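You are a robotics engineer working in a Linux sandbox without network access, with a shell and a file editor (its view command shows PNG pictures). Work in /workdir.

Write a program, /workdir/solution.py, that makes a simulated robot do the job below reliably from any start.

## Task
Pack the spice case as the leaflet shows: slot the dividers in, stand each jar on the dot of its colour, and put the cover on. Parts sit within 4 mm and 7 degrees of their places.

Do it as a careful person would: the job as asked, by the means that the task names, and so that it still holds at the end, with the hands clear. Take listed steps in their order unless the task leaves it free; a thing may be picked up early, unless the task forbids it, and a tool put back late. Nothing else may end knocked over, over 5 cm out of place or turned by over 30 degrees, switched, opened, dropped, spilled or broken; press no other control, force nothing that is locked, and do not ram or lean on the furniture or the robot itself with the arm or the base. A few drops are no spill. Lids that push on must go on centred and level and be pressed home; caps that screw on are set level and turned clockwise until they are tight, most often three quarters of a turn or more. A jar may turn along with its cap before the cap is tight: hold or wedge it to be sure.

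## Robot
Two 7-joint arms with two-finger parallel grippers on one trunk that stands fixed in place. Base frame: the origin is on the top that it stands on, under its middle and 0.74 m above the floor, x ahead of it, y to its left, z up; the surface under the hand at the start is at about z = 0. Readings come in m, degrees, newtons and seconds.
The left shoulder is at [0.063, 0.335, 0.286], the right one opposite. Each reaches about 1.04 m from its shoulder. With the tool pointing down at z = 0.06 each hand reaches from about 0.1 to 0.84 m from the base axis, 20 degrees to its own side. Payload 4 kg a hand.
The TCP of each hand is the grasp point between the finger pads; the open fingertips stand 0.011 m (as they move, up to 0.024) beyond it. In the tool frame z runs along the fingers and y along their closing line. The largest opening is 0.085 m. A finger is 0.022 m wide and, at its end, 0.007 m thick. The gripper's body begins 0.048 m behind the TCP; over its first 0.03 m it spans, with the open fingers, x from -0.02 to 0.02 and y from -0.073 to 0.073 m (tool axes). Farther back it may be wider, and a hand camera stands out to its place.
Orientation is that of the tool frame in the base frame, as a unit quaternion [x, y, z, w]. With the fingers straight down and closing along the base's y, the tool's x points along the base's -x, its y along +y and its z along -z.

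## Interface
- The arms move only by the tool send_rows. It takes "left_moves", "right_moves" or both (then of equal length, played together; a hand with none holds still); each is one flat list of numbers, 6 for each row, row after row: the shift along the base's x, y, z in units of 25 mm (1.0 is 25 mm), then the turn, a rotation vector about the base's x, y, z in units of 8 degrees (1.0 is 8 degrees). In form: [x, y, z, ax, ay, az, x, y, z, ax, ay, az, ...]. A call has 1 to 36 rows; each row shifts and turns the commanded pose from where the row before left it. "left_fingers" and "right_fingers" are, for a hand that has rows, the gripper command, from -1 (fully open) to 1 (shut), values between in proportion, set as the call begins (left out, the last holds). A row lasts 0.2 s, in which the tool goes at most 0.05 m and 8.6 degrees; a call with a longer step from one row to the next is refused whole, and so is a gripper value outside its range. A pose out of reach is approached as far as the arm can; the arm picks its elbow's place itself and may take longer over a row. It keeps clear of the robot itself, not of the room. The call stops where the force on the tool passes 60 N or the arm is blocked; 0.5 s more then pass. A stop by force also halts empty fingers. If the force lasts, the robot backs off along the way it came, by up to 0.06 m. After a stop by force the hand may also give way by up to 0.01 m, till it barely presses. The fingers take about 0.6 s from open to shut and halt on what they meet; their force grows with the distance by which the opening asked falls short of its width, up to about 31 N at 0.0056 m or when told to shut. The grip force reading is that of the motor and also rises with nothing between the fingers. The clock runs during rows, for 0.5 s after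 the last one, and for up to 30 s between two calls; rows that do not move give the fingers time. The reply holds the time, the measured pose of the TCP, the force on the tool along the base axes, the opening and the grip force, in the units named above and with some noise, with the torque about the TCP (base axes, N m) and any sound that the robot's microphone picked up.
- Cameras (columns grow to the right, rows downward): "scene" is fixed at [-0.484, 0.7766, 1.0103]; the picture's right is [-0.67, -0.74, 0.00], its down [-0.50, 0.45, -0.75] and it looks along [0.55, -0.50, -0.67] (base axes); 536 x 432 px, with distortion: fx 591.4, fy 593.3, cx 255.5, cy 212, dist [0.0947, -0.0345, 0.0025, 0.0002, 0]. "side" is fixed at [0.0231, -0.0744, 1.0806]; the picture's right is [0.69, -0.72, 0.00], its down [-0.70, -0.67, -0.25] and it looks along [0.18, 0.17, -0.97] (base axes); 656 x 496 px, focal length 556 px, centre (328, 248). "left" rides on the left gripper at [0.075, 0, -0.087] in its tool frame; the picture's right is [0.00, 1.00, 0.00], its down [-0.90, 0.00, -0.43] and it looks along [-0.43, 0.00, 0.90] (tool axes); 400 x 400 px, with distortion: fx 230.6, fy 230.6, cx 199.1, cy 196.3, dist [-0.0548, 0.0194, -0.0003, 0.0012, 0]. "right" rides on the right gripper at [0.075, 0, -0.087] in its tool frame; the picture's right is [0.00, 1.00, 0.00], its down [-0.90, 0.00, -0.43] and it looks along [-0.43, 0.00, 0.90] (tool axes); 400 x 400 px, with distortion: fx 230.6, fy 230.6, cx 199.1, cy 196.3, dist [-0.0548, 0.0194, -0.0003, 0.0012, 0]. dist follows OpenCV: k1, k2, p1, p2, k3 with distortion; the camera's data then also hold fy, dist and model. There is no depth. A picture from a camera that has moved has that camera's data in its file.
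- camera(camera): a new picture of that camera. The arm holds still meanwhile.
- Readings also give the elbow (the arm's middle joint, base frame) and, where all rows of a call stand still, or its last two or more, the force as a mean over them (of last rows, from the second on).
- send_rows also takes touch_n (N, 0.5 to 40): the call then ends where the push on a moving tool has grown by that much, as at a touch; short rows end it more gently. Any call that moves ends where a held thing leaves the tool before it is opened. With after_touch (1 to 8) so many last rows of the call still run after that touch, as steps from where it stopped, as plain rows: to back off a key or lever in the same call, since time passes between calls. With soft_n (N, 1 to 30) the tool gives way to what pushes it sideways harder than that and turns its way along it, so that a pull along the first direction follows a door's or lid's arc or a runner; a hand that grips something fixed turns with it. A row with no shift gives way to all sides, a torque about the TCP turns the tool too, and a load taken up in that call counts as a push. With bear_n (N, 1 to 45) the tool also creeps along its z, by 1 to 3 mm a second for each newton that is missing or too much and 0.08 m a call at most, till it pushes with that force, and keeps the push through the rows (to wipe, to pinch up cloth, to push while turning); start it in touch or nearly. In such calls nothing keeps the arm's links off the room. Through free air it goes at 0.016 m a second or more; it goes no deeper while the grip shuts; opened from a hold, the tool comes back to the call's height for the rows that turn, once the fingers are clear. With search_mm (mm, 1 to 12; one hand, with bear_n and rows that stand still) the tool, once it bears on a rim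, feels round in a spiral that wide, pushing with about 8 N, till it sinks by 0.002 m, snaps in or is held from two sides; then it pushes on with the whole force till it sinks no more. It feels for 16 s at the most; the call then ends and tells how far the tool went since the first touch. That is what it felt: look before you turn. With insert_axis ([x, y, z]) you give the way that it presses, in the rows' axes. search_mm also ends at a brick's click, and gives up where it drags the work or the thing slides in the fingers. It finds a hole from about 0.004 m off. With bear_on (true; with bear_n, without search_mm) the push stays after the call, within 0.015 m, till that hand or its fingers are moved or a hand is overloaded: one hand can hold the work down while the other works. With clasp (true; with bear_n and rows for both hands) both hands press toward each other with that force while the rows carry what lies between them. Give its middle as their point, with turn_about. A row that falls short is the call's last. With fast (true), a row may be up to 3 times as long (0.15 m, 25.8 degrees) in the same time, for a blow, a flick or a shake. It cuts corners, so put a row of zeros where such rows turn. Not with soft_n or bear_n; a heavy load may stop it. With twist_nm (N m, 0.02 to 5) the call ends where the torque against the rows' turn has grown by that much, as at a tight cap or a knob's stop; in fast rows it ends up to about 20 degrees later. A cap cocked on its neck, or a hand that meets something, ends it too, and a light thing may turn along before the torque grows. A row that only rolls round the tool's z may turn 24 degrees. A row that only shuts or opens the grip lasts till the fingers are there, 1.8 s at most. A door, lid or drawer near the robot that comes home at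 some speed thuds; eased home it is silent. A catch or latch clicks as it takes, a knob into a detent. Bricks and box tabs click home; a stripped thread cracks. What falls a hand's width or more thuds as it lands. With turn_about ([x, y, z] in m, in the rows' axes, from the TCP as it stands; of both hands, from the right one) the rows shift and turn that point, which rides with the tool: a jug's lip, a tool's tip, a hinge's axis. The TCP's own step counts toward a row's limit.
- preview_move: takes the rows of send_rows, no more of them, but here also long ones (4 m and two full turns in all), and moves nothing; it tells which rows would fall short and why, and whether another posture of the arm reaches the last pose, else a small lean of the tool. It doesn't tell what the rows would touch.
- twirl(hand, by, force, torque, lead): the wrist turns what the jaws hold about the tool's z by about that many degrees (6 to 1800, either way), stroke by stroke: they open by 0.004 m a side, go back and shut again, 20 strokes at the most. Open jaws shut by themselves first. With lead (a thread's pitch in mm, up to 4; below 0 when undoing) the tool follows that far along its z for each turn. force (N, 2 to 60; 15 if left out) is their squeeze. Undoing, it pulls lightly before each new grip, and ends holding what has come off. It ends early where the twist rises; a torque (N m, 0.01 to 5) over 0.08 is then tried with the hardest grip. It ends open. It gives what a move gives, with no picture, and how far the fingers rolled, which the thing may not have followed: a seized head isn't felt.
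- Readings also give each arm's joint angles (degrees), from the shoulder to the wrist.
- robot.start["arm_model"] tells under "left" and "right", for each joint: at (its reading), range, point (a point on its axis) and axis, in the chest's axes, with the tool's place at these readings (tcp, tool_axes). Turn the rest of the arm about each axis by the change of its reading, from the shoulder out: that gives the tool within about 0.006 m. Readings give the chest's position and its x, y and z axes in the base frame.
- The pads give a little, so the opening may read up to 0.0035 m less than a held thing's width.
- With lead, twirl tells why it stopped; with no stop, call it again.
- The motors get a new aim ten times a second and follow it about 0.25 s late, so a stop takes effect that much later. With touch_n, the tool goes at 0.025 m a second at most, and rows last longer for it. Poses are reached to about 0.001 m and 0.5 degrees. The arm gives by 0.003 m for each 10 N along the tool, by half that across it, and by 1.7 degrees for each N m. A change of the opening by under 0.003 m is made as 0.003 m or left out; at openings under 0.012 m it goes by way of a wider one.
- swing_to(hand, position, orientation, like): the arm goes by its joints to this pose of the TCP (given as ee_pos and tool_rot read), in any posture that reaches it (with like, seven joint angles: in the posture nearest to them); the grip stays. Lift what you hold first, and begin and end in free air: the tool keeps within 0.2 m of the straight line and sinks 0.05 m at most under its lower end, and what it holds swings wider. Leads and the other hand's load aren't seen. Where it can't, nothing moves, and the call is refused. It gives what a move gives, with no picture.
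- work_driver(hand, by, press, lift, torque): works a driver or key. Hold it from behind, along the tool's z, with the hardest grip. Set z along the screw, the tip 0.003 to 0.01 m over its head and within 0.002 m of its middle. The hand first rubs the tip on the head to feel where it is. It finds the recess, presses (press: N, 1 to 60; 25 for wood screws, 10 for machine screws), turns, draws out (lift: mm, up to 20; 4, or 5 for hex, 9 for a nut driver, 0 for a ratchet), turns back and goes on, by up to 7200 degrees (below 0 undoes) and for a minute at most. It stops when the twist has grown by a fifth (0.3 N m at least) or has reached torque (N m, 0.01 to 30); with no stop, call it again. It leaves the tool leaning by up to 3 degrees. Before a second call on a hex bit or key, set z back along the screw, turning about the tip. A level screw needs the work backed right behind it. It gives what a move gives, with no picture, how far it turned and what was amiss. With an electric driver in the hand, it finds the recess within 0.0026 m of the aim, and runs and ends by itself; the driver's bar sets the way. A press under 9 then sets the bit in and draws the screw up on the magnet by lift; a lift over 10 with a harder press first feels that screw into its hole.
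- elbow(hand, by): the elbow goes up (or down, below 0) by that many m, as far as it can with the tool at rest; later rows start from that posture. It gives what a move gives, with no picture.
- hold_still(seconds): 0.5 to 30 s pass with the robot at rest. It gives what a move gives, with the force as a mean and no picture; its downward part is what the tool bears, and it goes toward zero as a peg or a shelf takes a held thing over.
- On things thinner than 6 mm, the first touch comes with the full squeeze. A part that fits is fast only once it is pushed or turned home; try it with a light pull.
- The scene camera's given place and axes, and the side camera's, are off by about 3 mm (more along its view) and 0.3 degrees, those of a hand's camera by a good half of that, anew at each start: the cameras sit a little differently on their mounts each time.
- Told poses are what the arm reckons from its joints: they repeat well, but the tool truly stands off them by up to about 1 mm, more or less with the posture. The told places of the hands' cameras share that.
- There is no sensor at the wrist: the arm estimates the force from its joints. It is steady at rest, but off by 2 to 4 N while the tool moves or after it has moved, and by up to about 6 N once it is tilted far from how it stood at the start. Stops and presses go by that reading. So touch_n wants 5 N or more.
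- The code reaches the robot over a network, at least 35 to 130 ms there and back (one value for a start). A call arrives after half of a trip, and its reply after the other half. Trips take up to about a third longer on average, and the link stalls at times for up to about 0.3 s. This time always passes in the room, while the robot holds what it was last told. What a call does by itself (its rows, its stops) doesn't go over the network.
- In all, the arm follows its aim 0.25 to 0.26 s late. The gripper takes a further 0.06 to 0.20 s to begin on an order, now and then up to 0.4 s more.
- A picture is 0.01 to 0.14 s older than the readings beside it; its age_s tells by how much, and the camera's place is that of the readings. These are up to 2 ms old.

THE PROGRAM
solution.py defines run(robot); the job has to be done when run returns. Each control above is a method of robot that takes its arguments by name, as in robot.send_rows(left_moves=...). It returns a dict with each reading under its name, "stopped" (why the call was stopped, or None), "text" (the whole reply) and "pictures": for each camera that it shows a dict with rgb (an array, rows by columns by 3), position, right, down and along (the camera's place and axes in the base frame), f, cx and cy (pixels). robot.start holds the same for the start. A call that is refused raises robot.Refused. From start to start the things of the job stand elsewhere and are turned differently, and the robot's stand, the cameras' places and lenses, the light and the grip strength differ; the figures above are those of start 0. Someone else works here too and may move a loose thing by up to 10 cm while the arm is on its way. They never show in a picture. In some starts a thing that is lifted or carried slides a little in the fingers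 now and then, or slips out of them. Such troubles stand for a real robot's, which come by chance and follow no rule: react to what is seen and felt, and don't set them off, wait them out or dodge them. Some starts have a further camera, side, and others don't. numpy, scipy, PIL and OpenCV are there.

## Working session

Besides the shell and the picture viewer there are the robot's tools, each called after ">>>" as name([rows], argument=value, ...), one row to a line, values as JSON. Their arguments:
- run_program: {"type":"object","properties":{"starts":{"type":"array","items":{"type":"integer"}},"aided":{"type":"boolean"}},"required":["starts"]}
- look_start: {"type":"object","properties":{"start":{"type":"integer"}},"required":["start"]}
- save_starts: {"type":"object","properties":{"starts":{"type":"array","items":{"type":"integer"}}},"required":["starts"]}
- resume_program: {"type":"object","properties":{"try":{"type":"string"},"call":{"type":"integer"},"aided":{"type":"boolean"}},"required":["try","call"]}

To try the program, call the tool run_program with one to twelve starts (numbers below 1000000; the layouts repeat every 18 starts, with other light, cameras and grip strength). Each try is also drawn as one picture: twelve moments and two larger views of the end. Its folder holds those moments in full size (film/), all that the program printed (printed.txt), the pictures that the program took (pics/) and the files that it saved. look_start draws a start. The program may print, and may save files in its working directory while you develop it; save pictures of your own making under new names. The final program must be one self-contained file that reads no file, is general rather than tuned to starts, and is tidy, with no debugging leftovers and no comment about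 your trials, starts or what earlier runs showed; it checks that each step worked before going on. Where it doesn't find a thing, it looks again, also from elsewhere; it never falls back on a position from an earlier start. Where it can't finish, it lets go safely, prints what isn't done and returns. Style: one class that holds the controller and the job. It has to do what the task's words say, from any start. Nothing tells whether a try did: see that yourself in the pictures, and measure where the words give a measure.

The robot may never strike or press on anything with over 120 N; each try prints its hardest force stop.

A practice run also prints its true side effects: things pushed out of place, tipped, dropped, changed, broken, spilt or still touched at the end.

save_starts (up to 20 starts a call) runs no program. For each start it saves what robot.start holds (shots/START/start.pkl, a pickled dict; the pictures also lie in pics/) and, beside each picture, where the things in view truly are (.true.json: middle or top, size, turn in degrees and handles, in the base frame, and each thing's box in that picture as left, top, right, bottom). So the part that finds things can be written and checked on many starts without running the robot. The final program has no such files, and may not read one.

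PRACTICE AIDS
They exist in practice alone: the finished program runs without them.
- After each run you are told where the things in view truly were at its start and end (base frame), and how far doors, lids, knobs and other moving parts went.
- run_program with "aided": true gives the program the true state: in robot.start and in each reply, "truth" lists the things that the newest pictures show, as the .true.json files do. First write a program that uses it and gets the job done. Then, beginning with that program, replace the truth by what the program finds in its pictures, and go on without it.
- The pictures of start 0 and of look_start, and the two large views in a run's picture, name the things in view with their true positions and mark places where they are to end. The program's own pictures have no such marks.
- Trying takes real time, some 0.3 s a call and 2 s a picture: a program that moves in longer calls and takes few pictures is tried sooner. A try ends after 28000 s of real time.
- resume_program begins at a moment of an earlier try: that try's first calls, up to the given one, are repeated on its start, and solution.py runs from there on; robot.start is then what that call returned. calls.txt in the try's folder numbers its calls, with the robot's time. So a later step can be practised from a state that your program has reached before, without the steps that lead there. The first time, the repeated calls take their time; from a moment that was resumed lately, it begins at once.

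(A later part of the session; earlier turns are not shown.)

```bash
cd /workdir; cat src/b_see.py
```

```text
    # ------------------------------------------------------------------ shapes

    @staticmethod
    def shape(name):
        """A thing in its own frame: solids (boxes and cylinders), edges, round sides and groups of colour marks."""
        def marked(look, points):
            return [(look, point) for point in points]

        solids, edges, sides, marks = [], [], [], []
        if name == "cover":
            solids = [(shift(z=0.0238), (0.092, 0.0635, 0.0238)), (shift(z=0.06), (0.03, 0.003, 0.014))]
            edges = box_edges(0.0918, 0.0633, 0, 0.0476) + loop(rectangle(0.028, 0.003, 0.074))[::2]
            edges += loop(rectangle(0.035, 0.003, 0.0476))
            marks = [marked("teal", rectangle(0.085, 0.056, 0.047) + rectangle(0.085, 0.02, 0.047)
                            + rectangle(0.03, 0.056, 0.047) + rectangle(0.085, 0.056, 0.008)),
                     marked("no teal", rectangle(0.11, 0.03, 0.025) + rectangle(0.05, 0.082, 0.025)
                            + [(x, 0, 0.064) for x in (-0.02, -0.01, 0, 0.01, 0.02)])]
        elif name == "leaflet":
            slope = turn(y=28.4)
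            solids = [(slope @ shift(0.003, 0, 0.15), (0.003, 0.21, 0.151)), (shift(0.13, 0, 0.06), (0.06, 0.21, 0.06))]
            edges = loop(list(apply(slope @ shift(z=0.15) @ turn(y=90), rectangle(0.15, 0.21, 0))))
            heights = (0.008, 0.1, 0.2)
            marks = [marked("white", apply(slope, [(0, y, z) for y in (-0.2, -0.1, 0, 0.1, 0.2) for z in heights])),
                     marked("no white", [(-0.02, y, 0) for y in (-0.15, -0.05, 0.05, 0.15)]
                            + list(apply(slope, [(0, y, z) for y in (-0.23, 0.23) for z in heights])))]
        elif name in ("rack", "tray"):
            solids, edges = [(shift(z=0.004), (0.135, 0.14, 0.004))], loop(rectangle(0.135, 0.14, 0.009))
            marks = [marked("grey", [(x, y, 0.008) for x in (-0.12, -0.06, 0, 0.06, 0.12) for y in (-0.125, -0.06, -0.01, 0.125)]),
                     marked("no grey", rectangle(0.15, 0.1, 0) + rectangle(0.15, 0.03, 0) + rectangle(0.07, 0.155, 0))]
            if name == "rack":
                marks.insert(0, [])
                for slot, half in zip(SLOTS[LONG] + SLOTS[CROSS[0]], (0.05, 0.033, 0.033)):
                    solids.append((shift(*slot) @ shift(z=0.008), (half, 0.008, 0.008)))
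                    edges += list(apply(shift(*slot), box_edges(half, 0.008, 0, 0.016)[4:]))
                    marks[0] += marked("birch", [np.add(slot, (x * half, 0, 0.034)) for x in (-1.3, -0.5, 0.5, 1.3)])
        elif name == "pads":
            for s in (-1, 1):
                edges += [((0.0102, s * 0.0432, 0.0085), (0.0102, s * 0.049, 0.0085)),
                          ((0.0072, s * 0.04235, 0.0105), (-0.005, s * 0.04235, 0.0105)),
                          ((-0.0108, s * 0.0425, 0.0035), (-0.0108, s * 0.0425, -0.0225)),
                          ((0.0112, s * 0.0489, 0.0045), (0.0112, s * 0.0489, -0.0235)),
                          ((0.0112, s * 0.04375, 0.0045), (0.0112, s * 0.04375, -0.0235)),
                          ((0.0112, s * 0.044, -0.0266), (0.0112, s * 0.0485, -0.0266))]
        elif name in DIVIDERS:
            half = HALF_LENGTH[name]
            solids = [(shift(z=0.022), (half, 0.0015, 0.022))]
            notches = [(x, 0.024, 0.04) for x in (-CELL / 2, CELL / 2)] if name == LONG else [(0, 0.004, 0.02)]
            edges = box_edges(half, 0.0015, 0, 0.044) + [((x + dx, y, low), (x + dx, y, high)) for x, low, high in notches
                                                         for dx in (-0.002, 0.002) for y in (-0.0015, 0.0015)]
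            marks = [marked("birch", [(x, 0, z) for x in np.linspace(0.008 - half, half - 0.008, 6) for z in (0.02, 0.036)])]
        else:
            solids = [(shift(z=0.0235), (0.025, 0.021)), (shift(z=0.046), (0.021, 0.0025)), (shift(z=0.06), (0.018, 0.01))]
            rings = [(0.01645, 0.07), (0.018, 0.0687), (0.018, 0.0528)] + [(0.025, z) for z in (0.0444, 0.041, 0.0075, 0.003)]
            for radius, z in rings:
                edges += loop(circle(radius, z))
            sides = [(0.025, 0.004, 0.044), (0.018, 0.054, 0.068)]
            marks = [marked(name, circle(0.011, 0.063, count=7) + circle(0.017, 0.036, count=3) + circle(0.017, 0.01, count=3)),
                     marked("no " + name, circle(0.045, 0.035, count=8) + circle(0.034, 0.07, count=4))]
            if name == "pepper":
                marks.append(marked("ground", circle(0.05, 0.01, count=8)))
        return SimpleNamespace(solids=solids, edges=np.array(edges), sides=sides, marks=marks)

    def case_shape(self):
        """The case together with its dots and what is packed in it."""
        solids = [(shift(s * 0.0858, 0, RIM / 2), (0.00175, 0.059, RIM / 2)) for s in (-1, 1)]
        solids += [(shift(0, s * 0.0573, RIM / 2), (0.0875, 0.00175, RIM / 2)) for s in (-1, 1)]
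        solids += [(shift(z=FLOOR / 2), (0.0875, 0.059, FLOOR / 2))] + self.solids(self.packed)
        outer = box_edges(0.0875, 0.059, 0, RIM)
        edges = outer[:4] + outer[8:] + loop(rectangle(0.0862, 0.0577, RIM)) + box_edges(0.084, 0.0555, FLOOR, RIM)
        for name in set(DIVIDERS) & set(self.packed):
            edges += list(apply(self.packed[name], self.shapes[name].edges))
        walls = rectangle(0.085, 0.03, 0.03) + rectangle(0.06, 0.056, 0.03) + rectangle(0.02, 0.056, 0.03)
        dots = []
        for look, cell in self.cells.items() or [("dot", cell) for cell in CELLS]:
            edges += loop(circle(0.0165, FLOOR, *cell, 20))
            dots += [(look, point) for point in circle(0.009, CAPS - 0.005 if look in self.packed else FLOOR, *cell, 3)]
        return SimpleNamespace(solids=solids, edges=np.array(edges), sides=[],
                               marks=[[("walnut", point) for point in walls], dots])

    @staticmethod
    def hand_balls(opening):
        """Balls (x, y, z, radius) in the tool frame that cover the wrist, the camera and the fingers."""
        end, half = fingertip(opening), opening / 2
        balls = [(0, 0, -z, 0.042) for z in (0.125, 0.16, 0.2, 0.24, 0.28, 0.32)]
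        balls += [(0.083, 0, -0.1, 0.022), (0.055, 0, -0.115, 0.014), (-0.04, 0, -0.097, 0.025), (0, 0, -0.07, 0.024)]
        for s in (-1, 1):
            balls += [(x, s * (half + 0.0035), end - z, 0.004) for x in (-0.007, 0.007) for z in (0.004, 0.012)]
            balls += [(x, s * (half + 0.007), end - 0.024, 0.007) for x in (-0.004, 0.004)]
            balls += [(x, s * (half + 0.016), end - 0.047, 0.013) for x in (-0.006, 0.006)]
            balls += [(0, s * (0.036 + 0.22 * opening), end - 0.07, 0.02), (0, s * 0.05, -0.075, 0.02),
                      (0.06, s * 0.025, -0.157, 0.025)]
        return np.array(balls)

    @staticmethod
    def hand_solids(tool, opening):
        """Solids that cover the wrist, the camera and the fingers."""
        end, half = fingertip(opening), opening / 2
        solids = [(shift(z=-0.078), (0.022, 0.062, 0.032)), (shift(z=-0.24), (0.045, 0.14)),
                  (shift(0.0675, 0, -0.1315), (0.0375, 0.05, 0.0535)), (shift(-0.035, 0, -0.097), (0.03, 0.025, 0.025))]
        for s in (-1, 1):
            solids += [(shift(0, s * (half + 0.0045), end - 0.019), (0.0115, 0.005, 0.0195)),
                       (shift(0, s * (half + 0.012), end - 0.03), (0.009, 0.007, 0.018)),
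                       (shift(0, s * (half * 0.8 + 0.03), end - 0.062), (0.02, 0.026, 0.024))]
        return [(tool @ place, size) for place, size in solids]

    def solids(self, poses):
        return [(pose @ place, size) for name, pose in poses.items() for place, size in self.shapes[name].solids]

    @staticmethod
    def gap(points, solids):
        """How far each point lies outside the nearest solid."""
        gap = np.full(points.shape[:-1], np.inf)
        for pose, size in solids:
            local = np.abs((points - pose[:3, 3]) @ pose[:3, :3])
            if len(size) == 2:
                local = np.stack([norm(local[..., :2], axis=-1), local[..., 2]], -1)
            over = local - size
            gap = np.minimum(gap, norm(np.maximum(over, 0), axis=-1) + np.minimum(over.max(-1), 0))
        return gap

    # ------------------------------------------------------------------ pictures

    def develop(self, hand, shot):
        """An undistorted picture in log colours, with the tool's pose and both grippers' solids."""
        lens = np.array([[shot["f"], 0, shot["cx"] - 0.5], [0, shot["f"], shot["cy"] - 0.5], [0, 0, 1]])
        taken = lens.copy()
        taken[1, 1] = shot.get("fy", shot["f"])
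        maps = cv2.initUndistortRectifyMap(taken, np.array(shot.get("dist", np.zeros(5))), None, lens,
                                           shot["rgb"].shape[1::-1], cv2.CV_32FC1)
        rgb = cv2.remap(shot["rgb"].astype(np.float32), *maps, cv2.INTER_CUBIC, borderMode=cv2.BORDER_REPLICATE).clip(0)
        axes = Rotation.from_matrix(np.array([shot["right"], shot["down"], shot["along"]]).T).as_matrix()
        self.tool[hand][:3, :3] = axes @ CAMERA_MOUNT[:3, :3].T
        level = np.log(cv2.GaussianBlur(rgb, (0, 0), 1.0) + 4)
        bright = level.max(-1) - np.percentile(level[:len(level) // 2].max(-1), 80)
        tone = cv2.GaussianBlur(rgb, (0, 0), 0.6)
        picture = SimpleNamespace(
            hand=hand, tool=self.tool[hand].copy(), focal=shot["f"], centre=lens[:2, 2], size=np.array(rgb.shape[1::-1]),
            tone=2.5 * tone - 1.5 * tone.mean(-1, keepdims=True), matches={},
            colour=np.dstack([level[..., 0] - level[..., 1], level[..., 2] - level[..., 1], bright]).astype(np.float16),
            grippers=sum((self.hand_solids(self.tool[h], self.width[h]) for h in HANDS), []))
        pixels = np.dstack(np.meshgrid(*(np.arange(1.5, n, 4) for n in picture.size)))
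        rays = np.dstack([(pixels - picture.centre) / picture.focal, np.ones(pixels.shape[:2])])
        eye = self.eye(picture)
        clear = ~self.hidden(eye[:3, 3], apply(eye, rays.reshape(-1, 3)), picture.grippers, 0.002)
        picture.clear = cv2.resize(clear.reshape(rays.shape[:2]).astype(np.uint8), rgb.shape[1::-1])
        return picture

    def eye(self, picture):
        return picture.tool @ self.mount[picture.hand]

    def project(self, picture, points):
        """Pixels of points, their depths, and which of them fall inside the picture."""
        local = apply(inv(self.eye(picture)), points)
        depth = np.maximum(local[..., 2], 1e-3)
        pixels = local[..., :2] / depth[..., None] * picture.focal + picture.centre
        return pixels, depth, (depth > 0.04) & ((pixels > 3) & (pixels < picture.size - 4)).all(-1)

    def match(self, picture, look):
        """How well each pixel fits a look, from 0 to 255: a colour, its absence, or the colour of any dot."""
        if look.startswith("no "):
            return 255 - self.match(picture, look[3:])
        if look == "dot":
            return np.max([self.match(picture, jar) for jar in JARS], 0)
        if look not in picture.matches:
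            colour, tolerance = COLOURS[look]
            apart = (((picture.colour - self.table[picture.hand] - colour) / tolerance) ** 2).sum(-1)
            picture.matches[look] = (255.5 / (1 + apart ** 3)).astype(np.uint8)
        return picture.matches[look]

    @staticmethod
    def grain(picture):
        """For each pixel a complex number: the square of the direction across its edge, scaled by how plain that is."""
        if "grain" not in picture.matches:
            slope = cv2.Sobel(picture.tone, -1, 1, 0, scale=1 / 8) + 1j * cv2.Sobel(picture.tone, -1, 0, 1, scale=1 / 8)
            power = (np.abs(slope) ** 2).sum(-1) + (0.05 * (picture.tone.mean(-1) + 25)) ** 2
            picture.matches["grain"] = gaussian_filter((slope ** 2).sum(-1) / power, 0.7) * picture.clear
        return picture.matches["grain"]

    @staticmethod
    def hidden(eye, points, solids, margin):
        """Which points lie behind solids that are grown by a margin."""
        blocked = np.zeros(len(points), bool)
        for pose, size in solids:
            start, ray = (eye - pose[:3, 3]) @ pose[:3, :3], (points - eye) @ pose[:3, :3] + 1e-9
            half = np.array((size[0],) * (3 - len(size)) + tuple(size)) + margin
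            a, b = (-half - start) / ray, (half - start) / ray
            enter, leave = np.minimum(a, b).max(1), np.maximum(a, b).min(1)
            if len(size) == 2:
                square = (ray[:, :2] ** 2).sum(1)
                nearest = -(ray[:, :2] @ start[:2]) / square
                root = np.sqrt(np.maximum(nearest ** 2 - (start[:2] @ start[:2] - half[0] ** 2) / square, 0))
                enter, leave = np.maximum(enter, nearest - root), np.minimum(leave, nearest + root)
            blocked |= (enter < leave) & (enter < 1) & (enter > 0)
        return blocked

    # ------------------------------------------------------------------ fitting shapes to edges

    def outline(self, name, pose, picture, others):
        """Points on the edges of a thing that the picture can show, and their directions."""
        shape, eye = self.shapes[name], self.eye(picture)[:3, 3]
        edges = list(shape.edges)
        local = apply(inv(pose), [eye])[0]
        for (radius, low, high), s in itertools.product(shape.sides, (-1, 1)):
            if norm(local[:2]) > radius:
                a = np.radians(heading(local)) + s * np.arccos(radius / norm(local[:2]))
                edges.append([(radius * np.cos(a), radius * np.sin(a), z) for z in (low, high)])
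        edges = apply(pose, np.array(edges))
        spans = edges[:, 1] - edges[:, 0]
        spacing = 4 * norm(pose[:3, 3] - eye) / picture.focal
        counts = np.ceil(norm(spans, axis=1) / spacing).astype(int)
        which = np.repeat(np.arange(len(edges)), counts)
        points = edges[which, 0] + spans[which] * np.concatenate([(np.arange(n) + 0.5) / n for n in counts])[:, None]
        steps = spans[which] / counts[which, None]
        keep = self.project(picture, points)[2] & ~self.hidden(eye, points, self.solids({name: pose}), -0.0004)
        if name != "pads":
            keep[keep] = ~self.hidden(eye, points[keep], picture.grippers + self.solids(others), 0.001)
        return points[keep], steps[keep]

    def edge_data(self, name, pose, picture, others, reach):
        """Per outline point: the offsets and strengths of the picture's edges across it, and
        how many pixels the point moves across its edge for each metre that it moves in space."""
        points, steps = self.outline(name, pose, picture, others)
        if len(points) < 3:
            return None
        pixels, depth, _ = self.project(picture, points)
        along = self.project(picture, points + steps)[0] - pixels
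        weight = np.minimum(norm(along, axis=1) / 4, 1)
        along = unit(along)
        across = along[:, ::-1] * (-1, 1)
        offsets = np.arange(-reach - 1.5, reach + 1.6, 0.5)
        lines = [(pixels + k * along)[:, None] + offsets[:, None] * across[:, None] for k in (-1.5, 0, 1.5)]
        profile = sum(cv2.remap(picture.tone, line.astype(np.float32), None, cv2.INTER_LINEAR,
                                borderMode=cv2.BORDER_REPLICATE) for line in lines) / 3
        slope = norm(profile[:, 3:] - profile[:, :-3], axis=-1) / 1.5
        before, here, after = slope[:, :-2], slope[:, 1:-1], slope[:, 2:]
        faint = 0.06 * (profile[:, 2:-3].mean(-1) + 25)
        peaks = np.where((here > before) & (here >= after), here ** 2 / (here ** 2 + faint ** 2), 0)
        places = offsets[2:-3] + 0.25 + 0.25 * (after - before) / np.maximum(2 * here - before - after, 1e-6)
        best = np.argsort(-peaks, axis=1)[:, :2 + int(reach / 2.5)]
        tilt = -(across * (pixels - picture.centre)).sum(1) / picture.focal
        gain = np.column_stack([across, tilt]) @ self.eye(picture)[:3, :3].T * (picture.focal / depth)[:, None]
        return SimpleNamespace(points=points, gain=gain, weight=weight, strength=np.take_along_axis(peaks, best, 1),
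                               offset=np.take_along_axis(places, best, 1).clip(-reach - 1, reach + 1))

    @staticmethod
    def guess(name, pose, spread, axes):
        """A thing's pose with its uncertainty: three shifts and three turns, along the given axes."""
        return SimpleNamespace(name=name, prior=pose, pose=pose, axes=axes, spread=np.array(spread, float),
                               change=np.zeros(6), quality=0.0, seen=0.0)

    @staticmethod
    def nudge(guess, change):
        guess.change = guess.change + change
        step = guess.change * guess.spread
        guess.pose = guess.axes @ shift(*step[:3]) @ turn(*step[3:]) @ inv(guess.axes) @ guess.prior

    @staticmethod
    def slopes(guess, data):
        """Pixels that each outline point moves for one spread of each of the guess's six freedoms."""
        axes = guess.axes[:3, :3]
        moment = np.cross(data.points - guess.axes[:3, 3], data.gain)
        return np.hstack([data.gain @ axes, np.radians(moment @ axes)]) * guess.spread

    def snap(self, guess, pictures, others):
        """Searches within the guess's uncertainty for the pose whose outline meets the most edges."""
        nearest = min(norm(self.eye(p)[:3, 3] - guess.pose[:3, 3]) / p.focal for p in pictures)
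        reach = float(np.clip(np.ceil((2.5 * guess.spread[:3].max() + 0.0015 * guess.spread[3:].max()) / nearest), 4, 22))
        found = [d for d in (self.edge_data(guess.name, guess.pose, p, others, reach) for p in pictures) if d]
        if not found:
            return
        slopes = np.vstack([self.slopes(guess, d) for d in found])
        offset, strength = np.vstack([d.offset for d in found]), np.vstack([d.strength * d.weight[:, None] for d in found])
        grid = np.arange(-reach - 3, reach + 3, 0.25, dtype=np.float32)
        apart = (grid[:, None] - offset[:, None].astype(np.float32)) ** 2
        pool = np.zeros((1, 6))
        for width in (reach, reach / 2, 3.0, 1.8, 1.1, 0.7):
            scatter = np.linalg.cholesky(inv(slopes.T @ slopes / len(slopes) * 3 / width ** 2 + np.eye(6) * 0.7))
            pool = np.vstack([pool, np.repeat(pool, 1200 // len(pool), 0) + self.random.normal(size=(1200, 6)) @ scatter.T])
            table = (strength[:, None] / (1 + apart / (0.5 + 0.25 * width) ** 2)).max(-1)
            cells = ((pool @ slopes.T - grid[0]) * 4 + 0.5).astype(int).clip(0, len(grid) - 1)
            score = table[np.arange(len(table)), cells].sum(1) - ((pool + guess.change) ** 2).sum(1)
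            pool = pool[np.argsort(-score)[:30]]
        self.nudge(guess, pool[0])

    def polish(self, guesses, pictures, others):
        """Fits all guesses together by least squares; every picture but the first may be a little out of place."""
        size = 6 * len(guesses) + 3 * len(pictures)
        slack = np.zeros((len(pictures), 3))
        for width in (1.5, 1.1, 0.8, 0.8):
            normal = np.eye(size)
            pull = -np.concatenate([g.change for g in guesses] + [slack.ravel()])
            for i, guess in enumerate(guesses):
                scene = {**others, **{g.name: g.pose for g in guesses if g is not guess}}
                met = guess.seen = 0.0
                for j, picture in enumerate(pictures):
                    data = self.edge_data(guess.name, guess.pose, picture, scene, 4)
                    if not data:
                        continue
                    give = -data.gain * (0.0 if j == 0 else 0.0003 if picture.hand == pictures[0].hand else 0.001)
                    rows = np.zeros((len(give), size))
                    rows[:, 6 * i:6 * i + 6] = self.slopes(guess, data)
                    rows[:, 6 * len(guesses) + 3 * j:][:, :3] = give
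                    miss = data.offset - (give @ slack[j])[:, None]
                    fit = data.strength / (1 + (miss / width) ** 2) ** 2
                    miss, fit = np.take_along_axis(miss, fit.argmax(1)[:, None], 1)[:, 0], fit.max(1) * data.weight
                    normal += (rows.T * fit) @ rows
                    pull += (rows.T * fit) @ miss
                    met, guess.seen = met + np.sqrt(fit * data.weight).sum(), guess.seen + data.weight.sum()
                guess.quality = met / (guess.seen + 3)
            step = 1.3 * np.linalg.solve(normal, pull)
            slack += step[6 * len(guesses):].reshape(-1, 3)
            for i, guess in enumerate(guesses):
                self.nudge(guess, step[6 * i:6 * i + 6])

    def fit(self, guesses, pictures, others):
        for guess in guesses:
            self.snap(guess, pictures, {**others, **{g.name: g.pose for g in guesses if g is not guess}})
        self.polish(guesses, pictures, others)
        return guesses

    def calibrate(self, hand, pictures):
        """Takes the table's colour as the camera's reference, and finds its true mount from the open finger pads."""
        colours = np.vstack([p.colour[:p.size[1] // 2:3, ::3].reshape(-1, 3) for p in pictures]).astype(float)
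        wood = (np.abs(colours - (0.22, -0.42, 0)) < (0.2, 0.32, 0.45)).all(1)
        self.table[hand] = np.median(colours[wood], axis=0) * (1, 1, 0)
        steady = [SimpleNamespace(**{**vars(p), "tool": np.eye(4)}) for p in pictures]
        pads = self.guess("pads", np.eye(4), (0.002, 0.002, 0.002, 0.2, 0.2, 0.2), shift(*CAMERA_MOUNT[:3, 3]))
        self.fit([pads], steady, {})
        self.mount[hand] = inv(pads.pose) @ self.mount[hand]
```

```bash
cd /workdir; cat src/c_find.py
```

```text
    # ------------------------------------------------------------------ finding things

    def evidence(self, pictures, look, points):
        """How much the pictures show a look at these points (rows by columns by 3)."""
        total = count = 0.0
        for picture in pictures:
            pixels, _, inside = self.project(picture, points)
            pixels = pixels.astype(np.float32)
            inside = inside * cv2.remap(picture.clear, pixels, None, cv2.INTER_NEAREST)
            total = total + inside * cv2.remap(self.match(picture, look), pixels, None, cv2.INTER_LINEAR) / 255
            count = count + inside
        return (total / (count + 0.1)).astype(np.float32)

    def colouring(self, name, pose, pictures):
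        """How well the pictures' colours fit the thing at a pose, from 0 to 1."""
        groups = [np.mean([self.evidence(pictures, look, apply(pose, [[point]])) for look, point in group])
                  for group in self.shapes[name].marks]
        return np.prod(groups) ** (1 / len(groups))

    def scan(self, name, stances, pictures, area):
        """Poses in an area (x from, x to, y from, y to) at which all groups of the thing's marks fit, best first."""
        step, marks = 0.004, self.shapes[name].marks
        pad = int(max(norm(point) for group in marks for _, point in group) / step) + 12
        xs, ys = (np.arange(low - pad * step, high + pad * step, step) for low, high in (area[:2], area[2:]))
        floor = np.dstack([*np.meshgrid(xs, ys, indexing="ij"), np.zeros((len(xs), len(ys)))])
        layers, peaks = {}, []

        def layer(look, point):
            i, j, k = np.round(point / step).astype(int)
            if (look, k) not in layers:
                layers[look, k] = self.evidence(pictures, look, floor + (0, 0, k * step))
            return layers[look, k][pad + i:len(xs) - pad + i, pad + j:len(ys) - pad + j]

        for stance in stances:
            score = np.prod([sum(layer(look, apply(stance, [point])[0]) for look, point in group) / len(group) for group in marks], 0)
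            tops = np.argwhere((score == cv2.dilate(score, np.ones((9, 9)))) & (score > 0.25 ** len(marks)))
            for i, j in tops[np.argsort(-score[tuple(tops.T)])[:10]]:
                peaks.append((score[i, j], shift(xs[pad + i], ys[pad + j]) @ stance))
        return [pose for _, pose in sorted(peaks, key=lambda peak: -peak[0])]

    def support(self, pictures, segments):
        """In how many of the pictures a straight edge runs along each segment (any shape by 2 by 3)."""
        total = 0.0
        for picture in pictures:
            pixels = self.project(picture, segments)[0] @ (1, 1j)
            line = pixels[..., 1] - pixels[..., 0]
            points = pixels[..., :1] + line[..., None] * np.linspace(0.06, 0.94, 10) + (0.5 + 0.5j)
            columns, rows = points.real.astype(int), points.imag.astype(int)
            inside = (columns >= 0) & (columns < picture.size[0]) & (rows >= 0) & (rows < picture.size[1])
            grain = (self.grain(picture)[rows * inside, columns * inside] * inside).mean(-1)
            total = total + np.maximum(-(grain * line.conj() ** 2).real, 0) / (np.abs(line) ** 2 + 40)
        return total

    def strange_edges(self, pictures, area):
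        """Long straight edges over an area that belong to no known thing, plainest first."""
        heights = np.array(list(itertools.product(np.arange(0, 0.09, 0.003), repeat=2)))
        solids, found = self.solids(self.others()), []
        for picture in pictures:
            eye = self.eye(picture)
            grey = (70 * np.log(picture.tone.mean(-1).clip(0) / 10 + 1)).clip(0, 255).astype(np.uint8)
            lines = cv2.createLineSegmentDetector().detect(grey)[0]
            for ends in [] if lines is None else lines.reshape(-1, 2, 2):
                rays = np.column_stack([(ends - picture.centre) / picture.focal, (1, 1)]) @ eye[:3, :3].T
                if rays[:, 2].max() > -0.2 or not picture.clear[tuple(ends.mean(0)[::-1].astype(int))]:
                    continue
                segments = eye[:3, 3] + rays * ((heights - eye[2, 3]) / rays[:, 2])[..., None]
                level, centres = norm(segments[:, 1, :2] - segments[:, 0, :2], axis=1), segments.mean(1)[:, :2]
                segments = segments[(level > 0.035) & (level < 0.175) & (np.ptp(heights, axis=1) < level)
                                    & ((centres > area[::2]) & (centres < area[1::2])).all(1)]
                if len(segments):
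                    scores = self.support([p for p in pictures if p is not picture], segments)
                    best = segments[scores.argmax()]
                    if np.mean(self.gap(np.linspace(*best, 6), solids) < 0.002) < 0.6:
                        found.append((scores.max(), best))
        return [segment for _, segment in sorted(found, key=lambda each: -each[0])]

    @staticmethod
    def sides(name):
        """The four sides of a divider."""
        half = HALF_LENGTH[name]
        return np.array(loop([(half, 0, 0), (half, 0, 0.044), (-half, 0, 0.044), (-half, 0, 0)]))

    def fallen(self, name, pictures, area):
        """Poses of a divider that has one of the strange edges as its own, best first."""
        half, found = HALF_LENGTH[name], []
        body = np.array([(x, 0, z) for x in np.linspace(-half, half, 7) for z in (0.002, 0.022, 0.042)])
        for start, end in self.strange_edges(pictures, area)[:80]:
            play = half - norm(end - start) / 2 + 0.004
            if play > 0:
                edge = shift(*(start + end) / 2) @ turn(z=heading(end - start)) @ turn(y=angle(unit(end - start), UP) - 90)
                poses = np.array([edge @ shift(x) @ turn(x=roll) for x in np.arange(-play, play, 0.004) for roll in range(0, 360, 8)])
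                poses = poses[apply(poses, body)[..., 2].min(1) > -0.004]
                scores = self.support(pictures, apply(poses[:, None], self.sides(name))).sum(1)
                scores *= 1 - np.mean(self.gap(apply(poses, body), self.solids(self.others(name))) < 0.001, axis=1)
                found += [(scores[i], poses[i]) for i in np.argsort(-scores)[:1]]
        return [pose for _, pose in sorted(found, key=lambda each: -each[0])]

    @staticmethod
    def alike(name, a, b, distance, degrees):
        """Whether two poses of a thing are nearly the same, its symmetries aside."""
        turned = angle(a[:3, 2], b[:3, 2])
        if name not in JARS:
            twist = angle(a[:3, 0], b[:3, 0])
            turned = max(turned, twist if name in ("case", "rack") else min(twist, 180 - twist))
        return turned < degrees and norm(middle(a) - middle(b)) < distance

    def slots(self, name):
        return [self.things["rack"] @ shift(*slot) for slot in SLOTS.get(name, ())] if "rack" in self.things else []

    def in_slot(self, name, pose):
        return any(self.alike(name, pose, slot, 0.015, 10) for slot in self.slots(name))

    def homes(self, name):
        """Where a thing belongs: in the board's slots and in the case."""
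        return self.slots(name) + ([self.places(name)[0]] if self.cells and name in sum(STEPS, ()) else [])

    def prospects(self, name, pictures, area):
        """Lists of poses at which a thing may be: where it belongs, where it may rest, where it may have fallen."""
        yield self.homes(name)
        if name in JARS:
            def stances(heights, tilts):
                return [shift(z=height) @ turn(z=z) @ turn(y=tilt) @ shift(z=-0.035)
                        for height in heights for tilt in tilts for z in range(0, 360 if tilt % 180 else 1, 30)]

            yield self.scan(name, stances([0.04], [0]) + stances([0.029], [90]), pictures, area)
            yield self.scan(name, stances(np.arange(0.036, 0.11, 0.016), range(0, 181, 30)), pictures, area)
        elif name in DIVIDERS:
            yield self.fallen(name, pictures, area)
        elif name == "cover":
            yield self.scan(name, [shift(z=0.008) @ turn(z=z) for z in range(0, 180, 4)], pictures, area)
            yield self.scan(name, [shift(z=height) @ turn(z=z) @ turn(*tilt) for z in range(0, 360, 8) for height, tilt in
                                   ((0.04, (0, 0)), (0.07, (0, 0)), (0.028, (25, 0)), (0.028, (0, 18)), (0.04, (40, 0)), (0.045, (0, 30)))],
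                            pictures, area)
        else:
            yield self.scan(name, [turn(z=z) for z in (range(-30, 31, 5) if name == "leaflet" else range(0, 360, 6))], pictures, area)

    def loose_guess(self, name, pose, scale=1.0):
        """A guess for a thing that rests somewhere near a pose."""
        if name in JARS:
            spread, axes = (0.005, 0.005, 0.005, 9, 9, 0), pose @ shift(z=0.035)
        elif self.in_slot(name, pose):
            spread, axes = (0.005, 0.004, 0.0005, 1, 0.2, 2), pose @ shift(z=0.022)
        elif name in DIVIDERS:
            spread, axes = (0.004, 0.004, 0.004, 5, 2.5, 2.5), pose @ shift(z=0.022)
        elif name == "cover":
            spread, axes = (0.006, 0.006, 0.004, 3, 3, 3), pose @ shift(z=0.04)
        else:
            pose = axes = shift(z=-pose[2, 3]) @ pose
            spread = (0.005, 0.005, 0.001, 0, 0, 3)
        return self.guess(name, pose, np.multiply(spread, scale), axes)

    def others(self, *names):
        """The poses of all things but the named ones, a held one included."""
        poses = dict(self.things)
        if self.load:
            poses[self.load.name] = self.tool[self.load.hand] @ self.load.grip
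        return {name: pose for name, pose in poses.items() if name not in names}

    def sunken(self, name, pose, depth):
        """Whether a thing would lie mostly inside others, by a depth, or reach below the table."""
        body = apply(pose, [point for _, point in self.shapes[name].marks[0]])
        solids = self.solids(self.others(name, "leaflet", *DIVIDERS * (name == "rack")))
        return np.mean(self.gap(body, solids) < -depth) > 0.45 or apply(pose, self.shapes[name].edges)[..., 2].min() < -0.007

    def refine(self, name, pose, pictures):
        """Fits a thing that rests near a pose, and rates how well edges and colours bear it out."""
        def fitted(pose, scale):
            return self.fit([self.loose_guess(name, pose, scale)], pictures, self.others(name))[0]

        guess = fitted(pose, 1)
        if name in JARS and guess.quality < 0.56:
            guess = fitted(guess.pose, 1)
        if guess.quality > 0.4:
            guess = fitted(guess.pose, 0.6)
        guess.colour = self.colouring(name, guess.pose, pictures)
        guess.likely = guess.quality > 0.48 and guess.quality + guess.colour > 1 and not self.sunken(name, guess.pose, 0)
        return guess

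    def right_way_up(self, name, pose, pictures):
        """A divider's pose or that pose upside down, whichever has its notches where the pictures show them."""
        poses = (pose, pose @ UPSIDE_DOWN)
        return max(poses, key=lambda each: self.support(pictures, apply(each, self.shapes[name].edges[12:])).sum())

    def find(self, name, pictures, area=TABLE):
        """Notes the pose at which the thing fits the pictures best and no other thing is; tells whether it fits anywhere."""
        guesses = []
        for poses in self.prospects(name, pictures, area):
            tried = []
            for pose in poses:
                if len(tried) >= (3 if any(guess.quality > 0.58 and guess.colour > 0.62 for guess in guesses) else 16):
                    break
                if not any(self.alike(name, pose, other, 0.02, 25) for other in tried) and not self.sunken(name, pose, -0.001):
                    tried.append(pose)
                    guesses.append(self.refine(name, pose, pictures))
            best = max((guess for guess in guesses if guess.likely), key=lambda guess: 2 * guess.quality + guess.colour, default=None)
            if best and best.quality > 0.56:
                break
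        if best:
            self.things[name], self.sources[name] = best.pose, pictures
            if name in DIVIDERS and not any(self.alike(name, best.pose, pose, 0.015, 8) for pose in self.homes(name)):
                self.things[name] = self.right_way_up(name, best.pose, pictures)
        return best is not None
```

```bash
cd /workdir; cat src/d_move.py
```

```text
    # ------------------------------------------------------------------ the arms

    def note(self, reply):
        """Keeps the readings of a reply; tells whether its call ran through."""
        for hand in HANDS:
            self.tool[hand] = shift(*reply[hand + "_ee_pos"])
            self.tool[hand][:3, :3] = Rotation.from_quat(reply[hand + "_tool_rot"]).as_matrix()
            self.width[hand] = reply[hand + "_grip_width"]
            self.elbow[hand] = np.array(reply[hand + "_elbow"])
            self.joints[hand] = reply[hand + "_joint angles"]
        return not reply.get("stopped")

    def span(self, hand, poses):
        """From the shoulder to the wrist."""
        return poses[..., :3, 3] - WRIST * poses[..., :3, 2] - self.shoulder[hand]

    def split(self, hand, poses):
        """A tool's orientation as its lean from straight down, the arm's bearing, and the roll against that bearing."""
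        axis, x = poses[..., :3, 2], poses[..., :3, 0]
        level = x - (axis - UP) * x[..., 2:] / np.minimum(axis[..., 2:] - 1, -1e-9)
        bearing = heading(self.span(hand, poses))
        return swing(-UP, axis), bearing, wrap(heading(level) - bearing)

    def roll(self, hand):
        """The tool's present roll, counted on past half a turn."""
        rough = self.roll_sense[hand] * (self.joints[hand][6] + 0.6 * self.joints[hand][4])
        return rough + wrap(self.split(hand, self.tool[hand])[2] - rough)

    def strain(self, hand, poses):
        """A cost that rises toward the limits of the arm and is infinite beyond them."""
        span = self.span(hand, poses)
        length, line = norm(span, axis=-1), unit(span)
        cosine = np.clip((length ** 2 + FOREARM ** 2 - UPPER_ARM ** 2) / (2 * length * FOREARM), -1, 1)[..., None]
        bend = angle(cosine * line - np.sqrt(1 - cosine ** 2) * unit(UP - line * line[..., 2:]), poses[..., :3, 2])
        cost = (excess(0.275 - length, 0.025) + excess(length - 0.66, 0.05) + excess(bend - 95, 15)
                + excess(np.abs(self.split(hand, poses)[2]) - 130, 35))
        return np.where((length > 0.249) & (length < 0.72) & (bend < 116), cost, np.inf)

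    def obstacles(self, *skipped):
        """The solids of the robot's mast and arm bases and of the things on the table."""
        solids = [(shift(z=0.03), (0.052, 0.03)), (shift(-0.03, 0, 0.09), (0.095, 0.028, 0.018)),
                  (shift(-0.014, 0, 0.1) @ turn(y=-12.5) @ shift(z=0.4), (0.025, 0.4))]
        solids += [(shift(*self.shoulder[hand][:2], 0.16), (0.052, 0.17)) for hand in HANDS]
        return solids + self.solids({name: pose for name, pose in self.things.items() if name not in skipped})

    def arm_solids(self, hand):
        """The solids of an arm as it stands, with its load."""
        solids = self.hand_solids(self.tool[hand], self.width[hand])
        for end in (self.shoulder[hand], self.shoulder[hand] + self.span(hand, self.tool[hand])):
            link = end - self.elbow[hand]
            solids.append((shift(*(end - link / 2)) @ turn(*swing(UP, unit(link))), (0.05, norm(link) / 2)))
        if self.holds(hand):
            solids += self.solids({self.load.name: self.tool[hand] @ self.load.grip})
        return solids

    def load_balls(self, name, grip):
        """Small balls along the edges of a held thing, in the tool frame."""
        edges = self.shapes[name].edges
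        points = edges[::5, 0] if name in JARS else np.linspace(edges[:, 0], edges[:, 1], 4, endpoint=False).reshape(-1, 3)
        return np.column_stack([apply(grip, points), np.full(len(points), 0.001)])

    def clearance(self, poses, balls, solids):
        """For each tool pose, the least distance of the balls from the table and the solids."""
        points = apply(np.asarray(poses), balls[:, :3])
        return (np.minimum(points[..., 2], self.gap(points, solids)) - balls[:, 3]).min(-1)

    def sweep(self, hand, start, goal, roll):
        """Poses along a line that bends round the shoulder; the wrist rolls the way that keeps it in its range."""
        (lean_a, bearing_a, roll_a), (lean_b, bearing_b, roll_b) = self.split(hand, start), self.split(hand, goal)
        yaw = bearing_a + roll + wrap(roll_a - roll)
        spin = bearing_b + roll_b - yaw
        if abs(wrap(spin)) < 20:
            spin = wrap(spin)
        line = goal[:3, 3] - start[:3, 3]
        count = int(np.ceil(max(norm(line) / 0.035, np.hypot(spin, norm(lean_b - lean_a)) / 7.5, 1)))
        poses = []
        for t in np.arange(1, count) / count:
            pose = shift(*(start[:3, 3] + t * line)) @ turn(*(lean_a + t * (lean_b - lean_a))) @ turn(z=yaw + t * spin + 180) @ DOWN
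            span = self.span(hand, pose)
            lack = np.sqrt(max(0.255 ** 2 - span[2] ** 2, 0.15 ** 2)) - norm(span[:2])
            poses.append(shift(*(max(lack, 0) * unit(span[:2]))) @ pose)
        return poses + [goal], yaw + spin - bearing_b

    def route(self, hand, start, goal, roll, balls, solids):
        """Poses that lead up, across and down, as low as keeps the balls clear; None if there is no room."""
        ends = np.array([start, goal])
        lowest = (apply(ends, balls[:, :3])[..., 2] - balls[:, 3]).min(1)
        levels = ends[:, 2, 3] + np.maximum(CRUISE - lowest, 0)
        best = (0.008, None)
        for rise, lead in itertools.product((0, 0.05, 0.1, 0.16, 0.23, 0.3), (None, 0, 1)):
            stops = [shift(z=max(level, levels.min() + rise) - pose[2, 3]) @ pose for level, pose in zip(levels, ends)]
            if lead is not None:
                stops.insert(1, shift(*(stops[1 - lead] - stops[lead])[:3, 3] / 2) @ stops[lead])
            stops = [start, *stops, goal]
            path, allowance, rolled = [], [], roll
            for i, (a, b) in enumerate(zip(stops, stops[1:])):
                if not near(a, b, 1e-4, 0.01):
                    leg, rolled = self.sweep(hand, a, b, rolled)
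                    path += leg
                    allowance += [0.01 if i in (0, len(stops) - 2) else 0] * len(leg)
            if norm(self.span(hand, np.array(path)), axis=-1).max() < 0.725:
                room = min((self.clearance(path, balls, solids) + allowance).min(), 0.03)
                room -= 0.006 * np.isinf(self.strain(hand, np.array(path))).sum()
                if room > best[0] + 0.002:
                    best = (room, path)
            if best[0] > 0.025:
                break
        return best[1]

    def way(self, hand, goal):
        """A route for the hand from where it is, or None."""
        if near(self.tool[hand], goal, 0.02, 10):
            return [goal]
        balls = self.hand_balls(self.width[hand])
        if self.holds(hand):
            balls = np.vstack([balls, self.load_balls(self.load.name, self.load.grip)])
        return self.route(hand, self.tool[hand], goal, self.roll(hand), balls, self.obstacles() + self.arm_solids(OTHER[hand]))

    def rows(self, hand, poses):
        chain = np.array([self.tool[hand], *poses])
        return np.hstack([np.diff(chain[:, :3, 3], axis=0) / 0.025, rotvec(chain[1:] @ inv(chain[:-1])) / 8])

    def in_reach(self, hand, poses):
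        kept = np.unique(np.linspace(len(poses) - 1, 0, 36).round().astype(int))
        try:
            reply = self.robot.preview_move(**{hand + "_moves": self.rows(hand, [poses[i] for i in kept]).ravel().tolist()})
        except self.robot.Refused:
            return False
        return "fall short" not in reply["text"]

    def follow(self, hand, poses, step=0.04, **options):
        """Moves through the poses in rows of at most one step; tells whether nothing stopped the hand."""
        rows = []
        for row in self.rows(hand, poses):
            count = int(np.ceil(max(norm(row[:3]) * 0.025 / step, norm(row[3:]) * 8 / 8.4, 1e-6)))
            rows += [row / count] * count
        rows.append(np.zeros(6))
        return all(self.note(self.robot.send_rows(**{hand + "_moves": np.ravel(rows[i:i + 36]).tolist()}, **options))
                   for i in range(0, len(rows), 36))

    def settle(self, hand, goal, touch=10):
        """Feels its way straight to a pose close by and corrects what is left over."""
        for _ in range(3):
            if near(self.tool[hand], goal, 0.0004, 0.3) or not self.follow(hand, [goal], step=0.005, touch_n=touch):
                break
        return near(self.tool[hand], goal, 0.004, 3)

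    def travel(self, hand, goal):
        path = self.way(hand, goal)
        return bool(path) and self.follow(hand, path) and near(self.tool[hand], goal, 0.015, 6)

    def fingers(self, hand, opening):
        self.note(self.robot.send_rows(**{hand + "_moves": [0.0] * 6, hand + "_fingers": 1 - 2 * opening / OPEN}))

    def park(self, hand):
        """Takes the hand to its own side and brings its elbow back up."""
        home = HOME[hand]
        if not self.holds(hand):
            self.watched = None
        if not near(self.tool[hand], home, 0.02, 8) and not self.travel(hand, home):
            self.travel(OTHER[hand], HOME[OTHER[hand]])
            if not self.travel(hand, home):
                self.follow(hand, [shift(z=max(0.3 - self.tool[hand][2, 3], 0)) @ self.tool[hand]], touch_n=20)
                self.travel(hand, home)
        askew = max(abs(self.joints[hand][2]), abs(self.joints[hand][4])) > 30
        if (askew or not near(self.tool[hand], home, 0.02, 8)) and self.tool[hand][2, 3] > 0.25:
            self.swing_to(hand, home)

    def swing_to(self, hand, pose):
        try:
            self.note(self.robot.swing_to(hand=hand, position=pose[:3, 3].tolist(), like=POSTURE,
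                                          orientation=Rotation.from_matrix(pose[:3, :3]).as_quat().tolist()))
        except self.robot.Refused:
            self.note(self.robot.elbow(hand=hand, by=0.2))

    def holds(self, hand):
        return self.load is not None and self.load.hand == hand

    # ------------------------------------------------------------------ looking

    def look(self, hand):
        return self.develop(hand, self.robot.camera(camera=hand)["pictures"][hand])

    @staticmethod
    def view_pose(target, distance, bearing, slope):
        """The tool pose whose camera sees a target from a distance, along a bearing and at a slope from the vertical."""
        eye = shift(*target) @ turn(z=bearing) @ turn(y=-slope) @ shift(z=distance)
        return eye @ turn(y=12) @ DOWN @ shift(*-CAMERA_MOUNT[:3, 3])

    def go_to_view(self, hand, points, distances, slopes, bearing_cost, keep_off=()):
        """Takes the hand to the handiest pose over the table from which its camera sees most of the points."""
        options = list(itertools.product(distances, range(0, 360, 15), slopes))
        poses = np.array([self.view_pose(points.mean(0), *option) for option in options])
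        arms = self.arm_solids(OTHER[hand])
        room = self.clearance(poses, self.hand_balls(OPEN), self.obstacles() + arms + list(keep_off))
        wrists = poses[:, :3, 3] - 0.15 * poses[:, :3, 2]
        beyond = np.abs(wrists[:, :2] - (0.33, 0)) - np.maximum(np.abs(points.mean(0)[:2] - (0.33, 0)), (0.3, 0.5))
        costs = self.strain(hand, poses) + excess(beyond, 0.03).sum(1) + np.where(room > 0.03, excess(0.05 - room, 0.02), np.inf)
        for i in np.flatnonzero(np.isfinite(costs)):
            distance, bearing, slope = options[i]
            eye = (poses[i] @ CAMERA_MOUNT)[:3, 3]
            costs[i] += (3 * self.hidden(eye, points, self.obstacles() + arms, -0.003).mean() + bearing_cost(bearing)
                         + 10 * distance + abs(slope - slopes[0]) / 30 + abs(wrap(bearing + SIDE[hand] * 90)) / 180)
        for i in np.argsort(costs)[:min(6, np.isfinite(costs).sum())]:
            path = self.way(hand, poses[i])
            if path and self.in_reach(hand, path):
                return self.follow(hand, path)
        return False

    def look_round(self, target, distance, count):
        """Pictures of a point from different sides, taken by a free hand."""
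        hand = OTHER[self.load.hand] if self.load else min(HANDS, key=lambda h: norm(self.shoulder[h] - target))
        self.park(OTHER[hand])
        pictures = []

        def sameness(bearing):
            return sum(excess(80 - abs(wrap(bearing - heading(self.eye(p)[:3, 2]))), 40) for p in pictures)

        for _ in range(count):
            if self.go_to_view(hand, np.array(circle(0.02, 0.045, *target[:2], 6)), [distance], (30, 15, 45), sameness):
                pictures.append(self.look(hand))
        return pictures

    def look_over_table(self):
        """Pictures of the whole table, taken by the free hands."""
        self.overview = []
        for hand in HANDS:
            self.park(hand)
        for hand in HANDS:
            if not self.holds(hand):
                self.overview += [self.look(hand) for view in SURVEY[hand] if self.travel(hand, self.view_pose(*view))]
                self.park(hand)

    def review(self, place, lost=None):
        """Looks over the table and closely at a place; finds a lost thing anew, and whatever else is not where it was."""
        self.things.pop(lost, None)
        self.look_over_table()
        pictures = self.look_round(place, 0.32, 3) + self.overview
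        for name in sorted(THINGS, key=lambda name: name == lost != "case"):
            if name in self.packed or self.load and name == self.load.name:
                continue
            guess = self.refine(name, self.things[name], pictures) if name in self.things else None
            if guess and guess.quality > 0.56 and (guess.likely or name == "rack"):
                self.things[name], self.sources[name] = guess.pose, pictures
            elif name == lost:
                self.find(name, pictures, np.repeat(place[:2], 2) + (-0.2, 0.2, -0.2, 0.2)) or self.find(name, pictures)
            elif not guess or guess.seen > 40:
                self.find(name, pictures)

    def search(self, name):
        """Looks for a thing closely, all over the table, if it is missing."""
        for x, y in itertools.product((0.18, 0.5), (-0.45, -0.15, 0.15, 0.45)):
            if name not in self.things:
                self.find(name, self.look_round(np.array([x, y, 0]), 0.34, 2), (x - 0.25, x + 0.25, y - 0.25, y + 0.25))
        if name not in self.things:
            raise RuntimeError(f"the {name} is nowhere to be seen")

    def survey(self):
        """Calibrates the hand cameras, finds the things and reads the colours of the case's dots."""
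        for hand in HANDS:
            x, y, z = self.tool[hand][:3, 3]
            self.fingers(hand, OPEN)
            self.follow(hand, [shift(0.36 - x, SIDE[hand] * np.clip(SIDE[hand] * y, 0.25, 0.5) - y, 0.33 - z) @ self.tool[hand]])
        for hand in HANDS:
            self.swing_to(hand, HOME[hand])
        self.look_over_table()
        self.first_overview = self.overview
        for hand in HANDS:
            self.calibrate(hand, [picture for picture in self.overview if picture.hand == hand])
        for name in THINGS:
            self.find(name, self.overview)
        self.search("leaflet")
        self.search("case")
        if not self.read_dots(self.sources["case"]) and not self.read_dots(self.look_round(middle(self.things["case"]), 0.3, 3)):
            raise RuntimeError("the colours of the dots cannot be read")

    def read_dots(self, pictures):
        """Gives each jar the cell whose dot has its colour; tells whether the colours were plain to see."""
        case, walls = self.things["case"], self.solids({"case": self.things["case"]})
        scores = np.zeros((len(JARS), len(CELLS)))
        for j, cell in enumerate(CELLS):
            points = apply(case, circle(0.009, FLOOR, *cell, 6))
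            views = [p for p in pictures if not self.hidden(self.eye(p)[:3, 3], points, walls, -0.001).any()]
            if views:
                scores[:, j] = [self.evidence(views, jar, points[None]).mean() for jar in JARS]
        jars, cells = linear_sum_assignment(-scores)
        self.cells = {JARS[i]: CELLS[j] for i, j in zip(jars, cells)}
        self.shapes["case"] = self.case_shape()
        return np.sort(scores[jars, cells])[1] > 0.3
```

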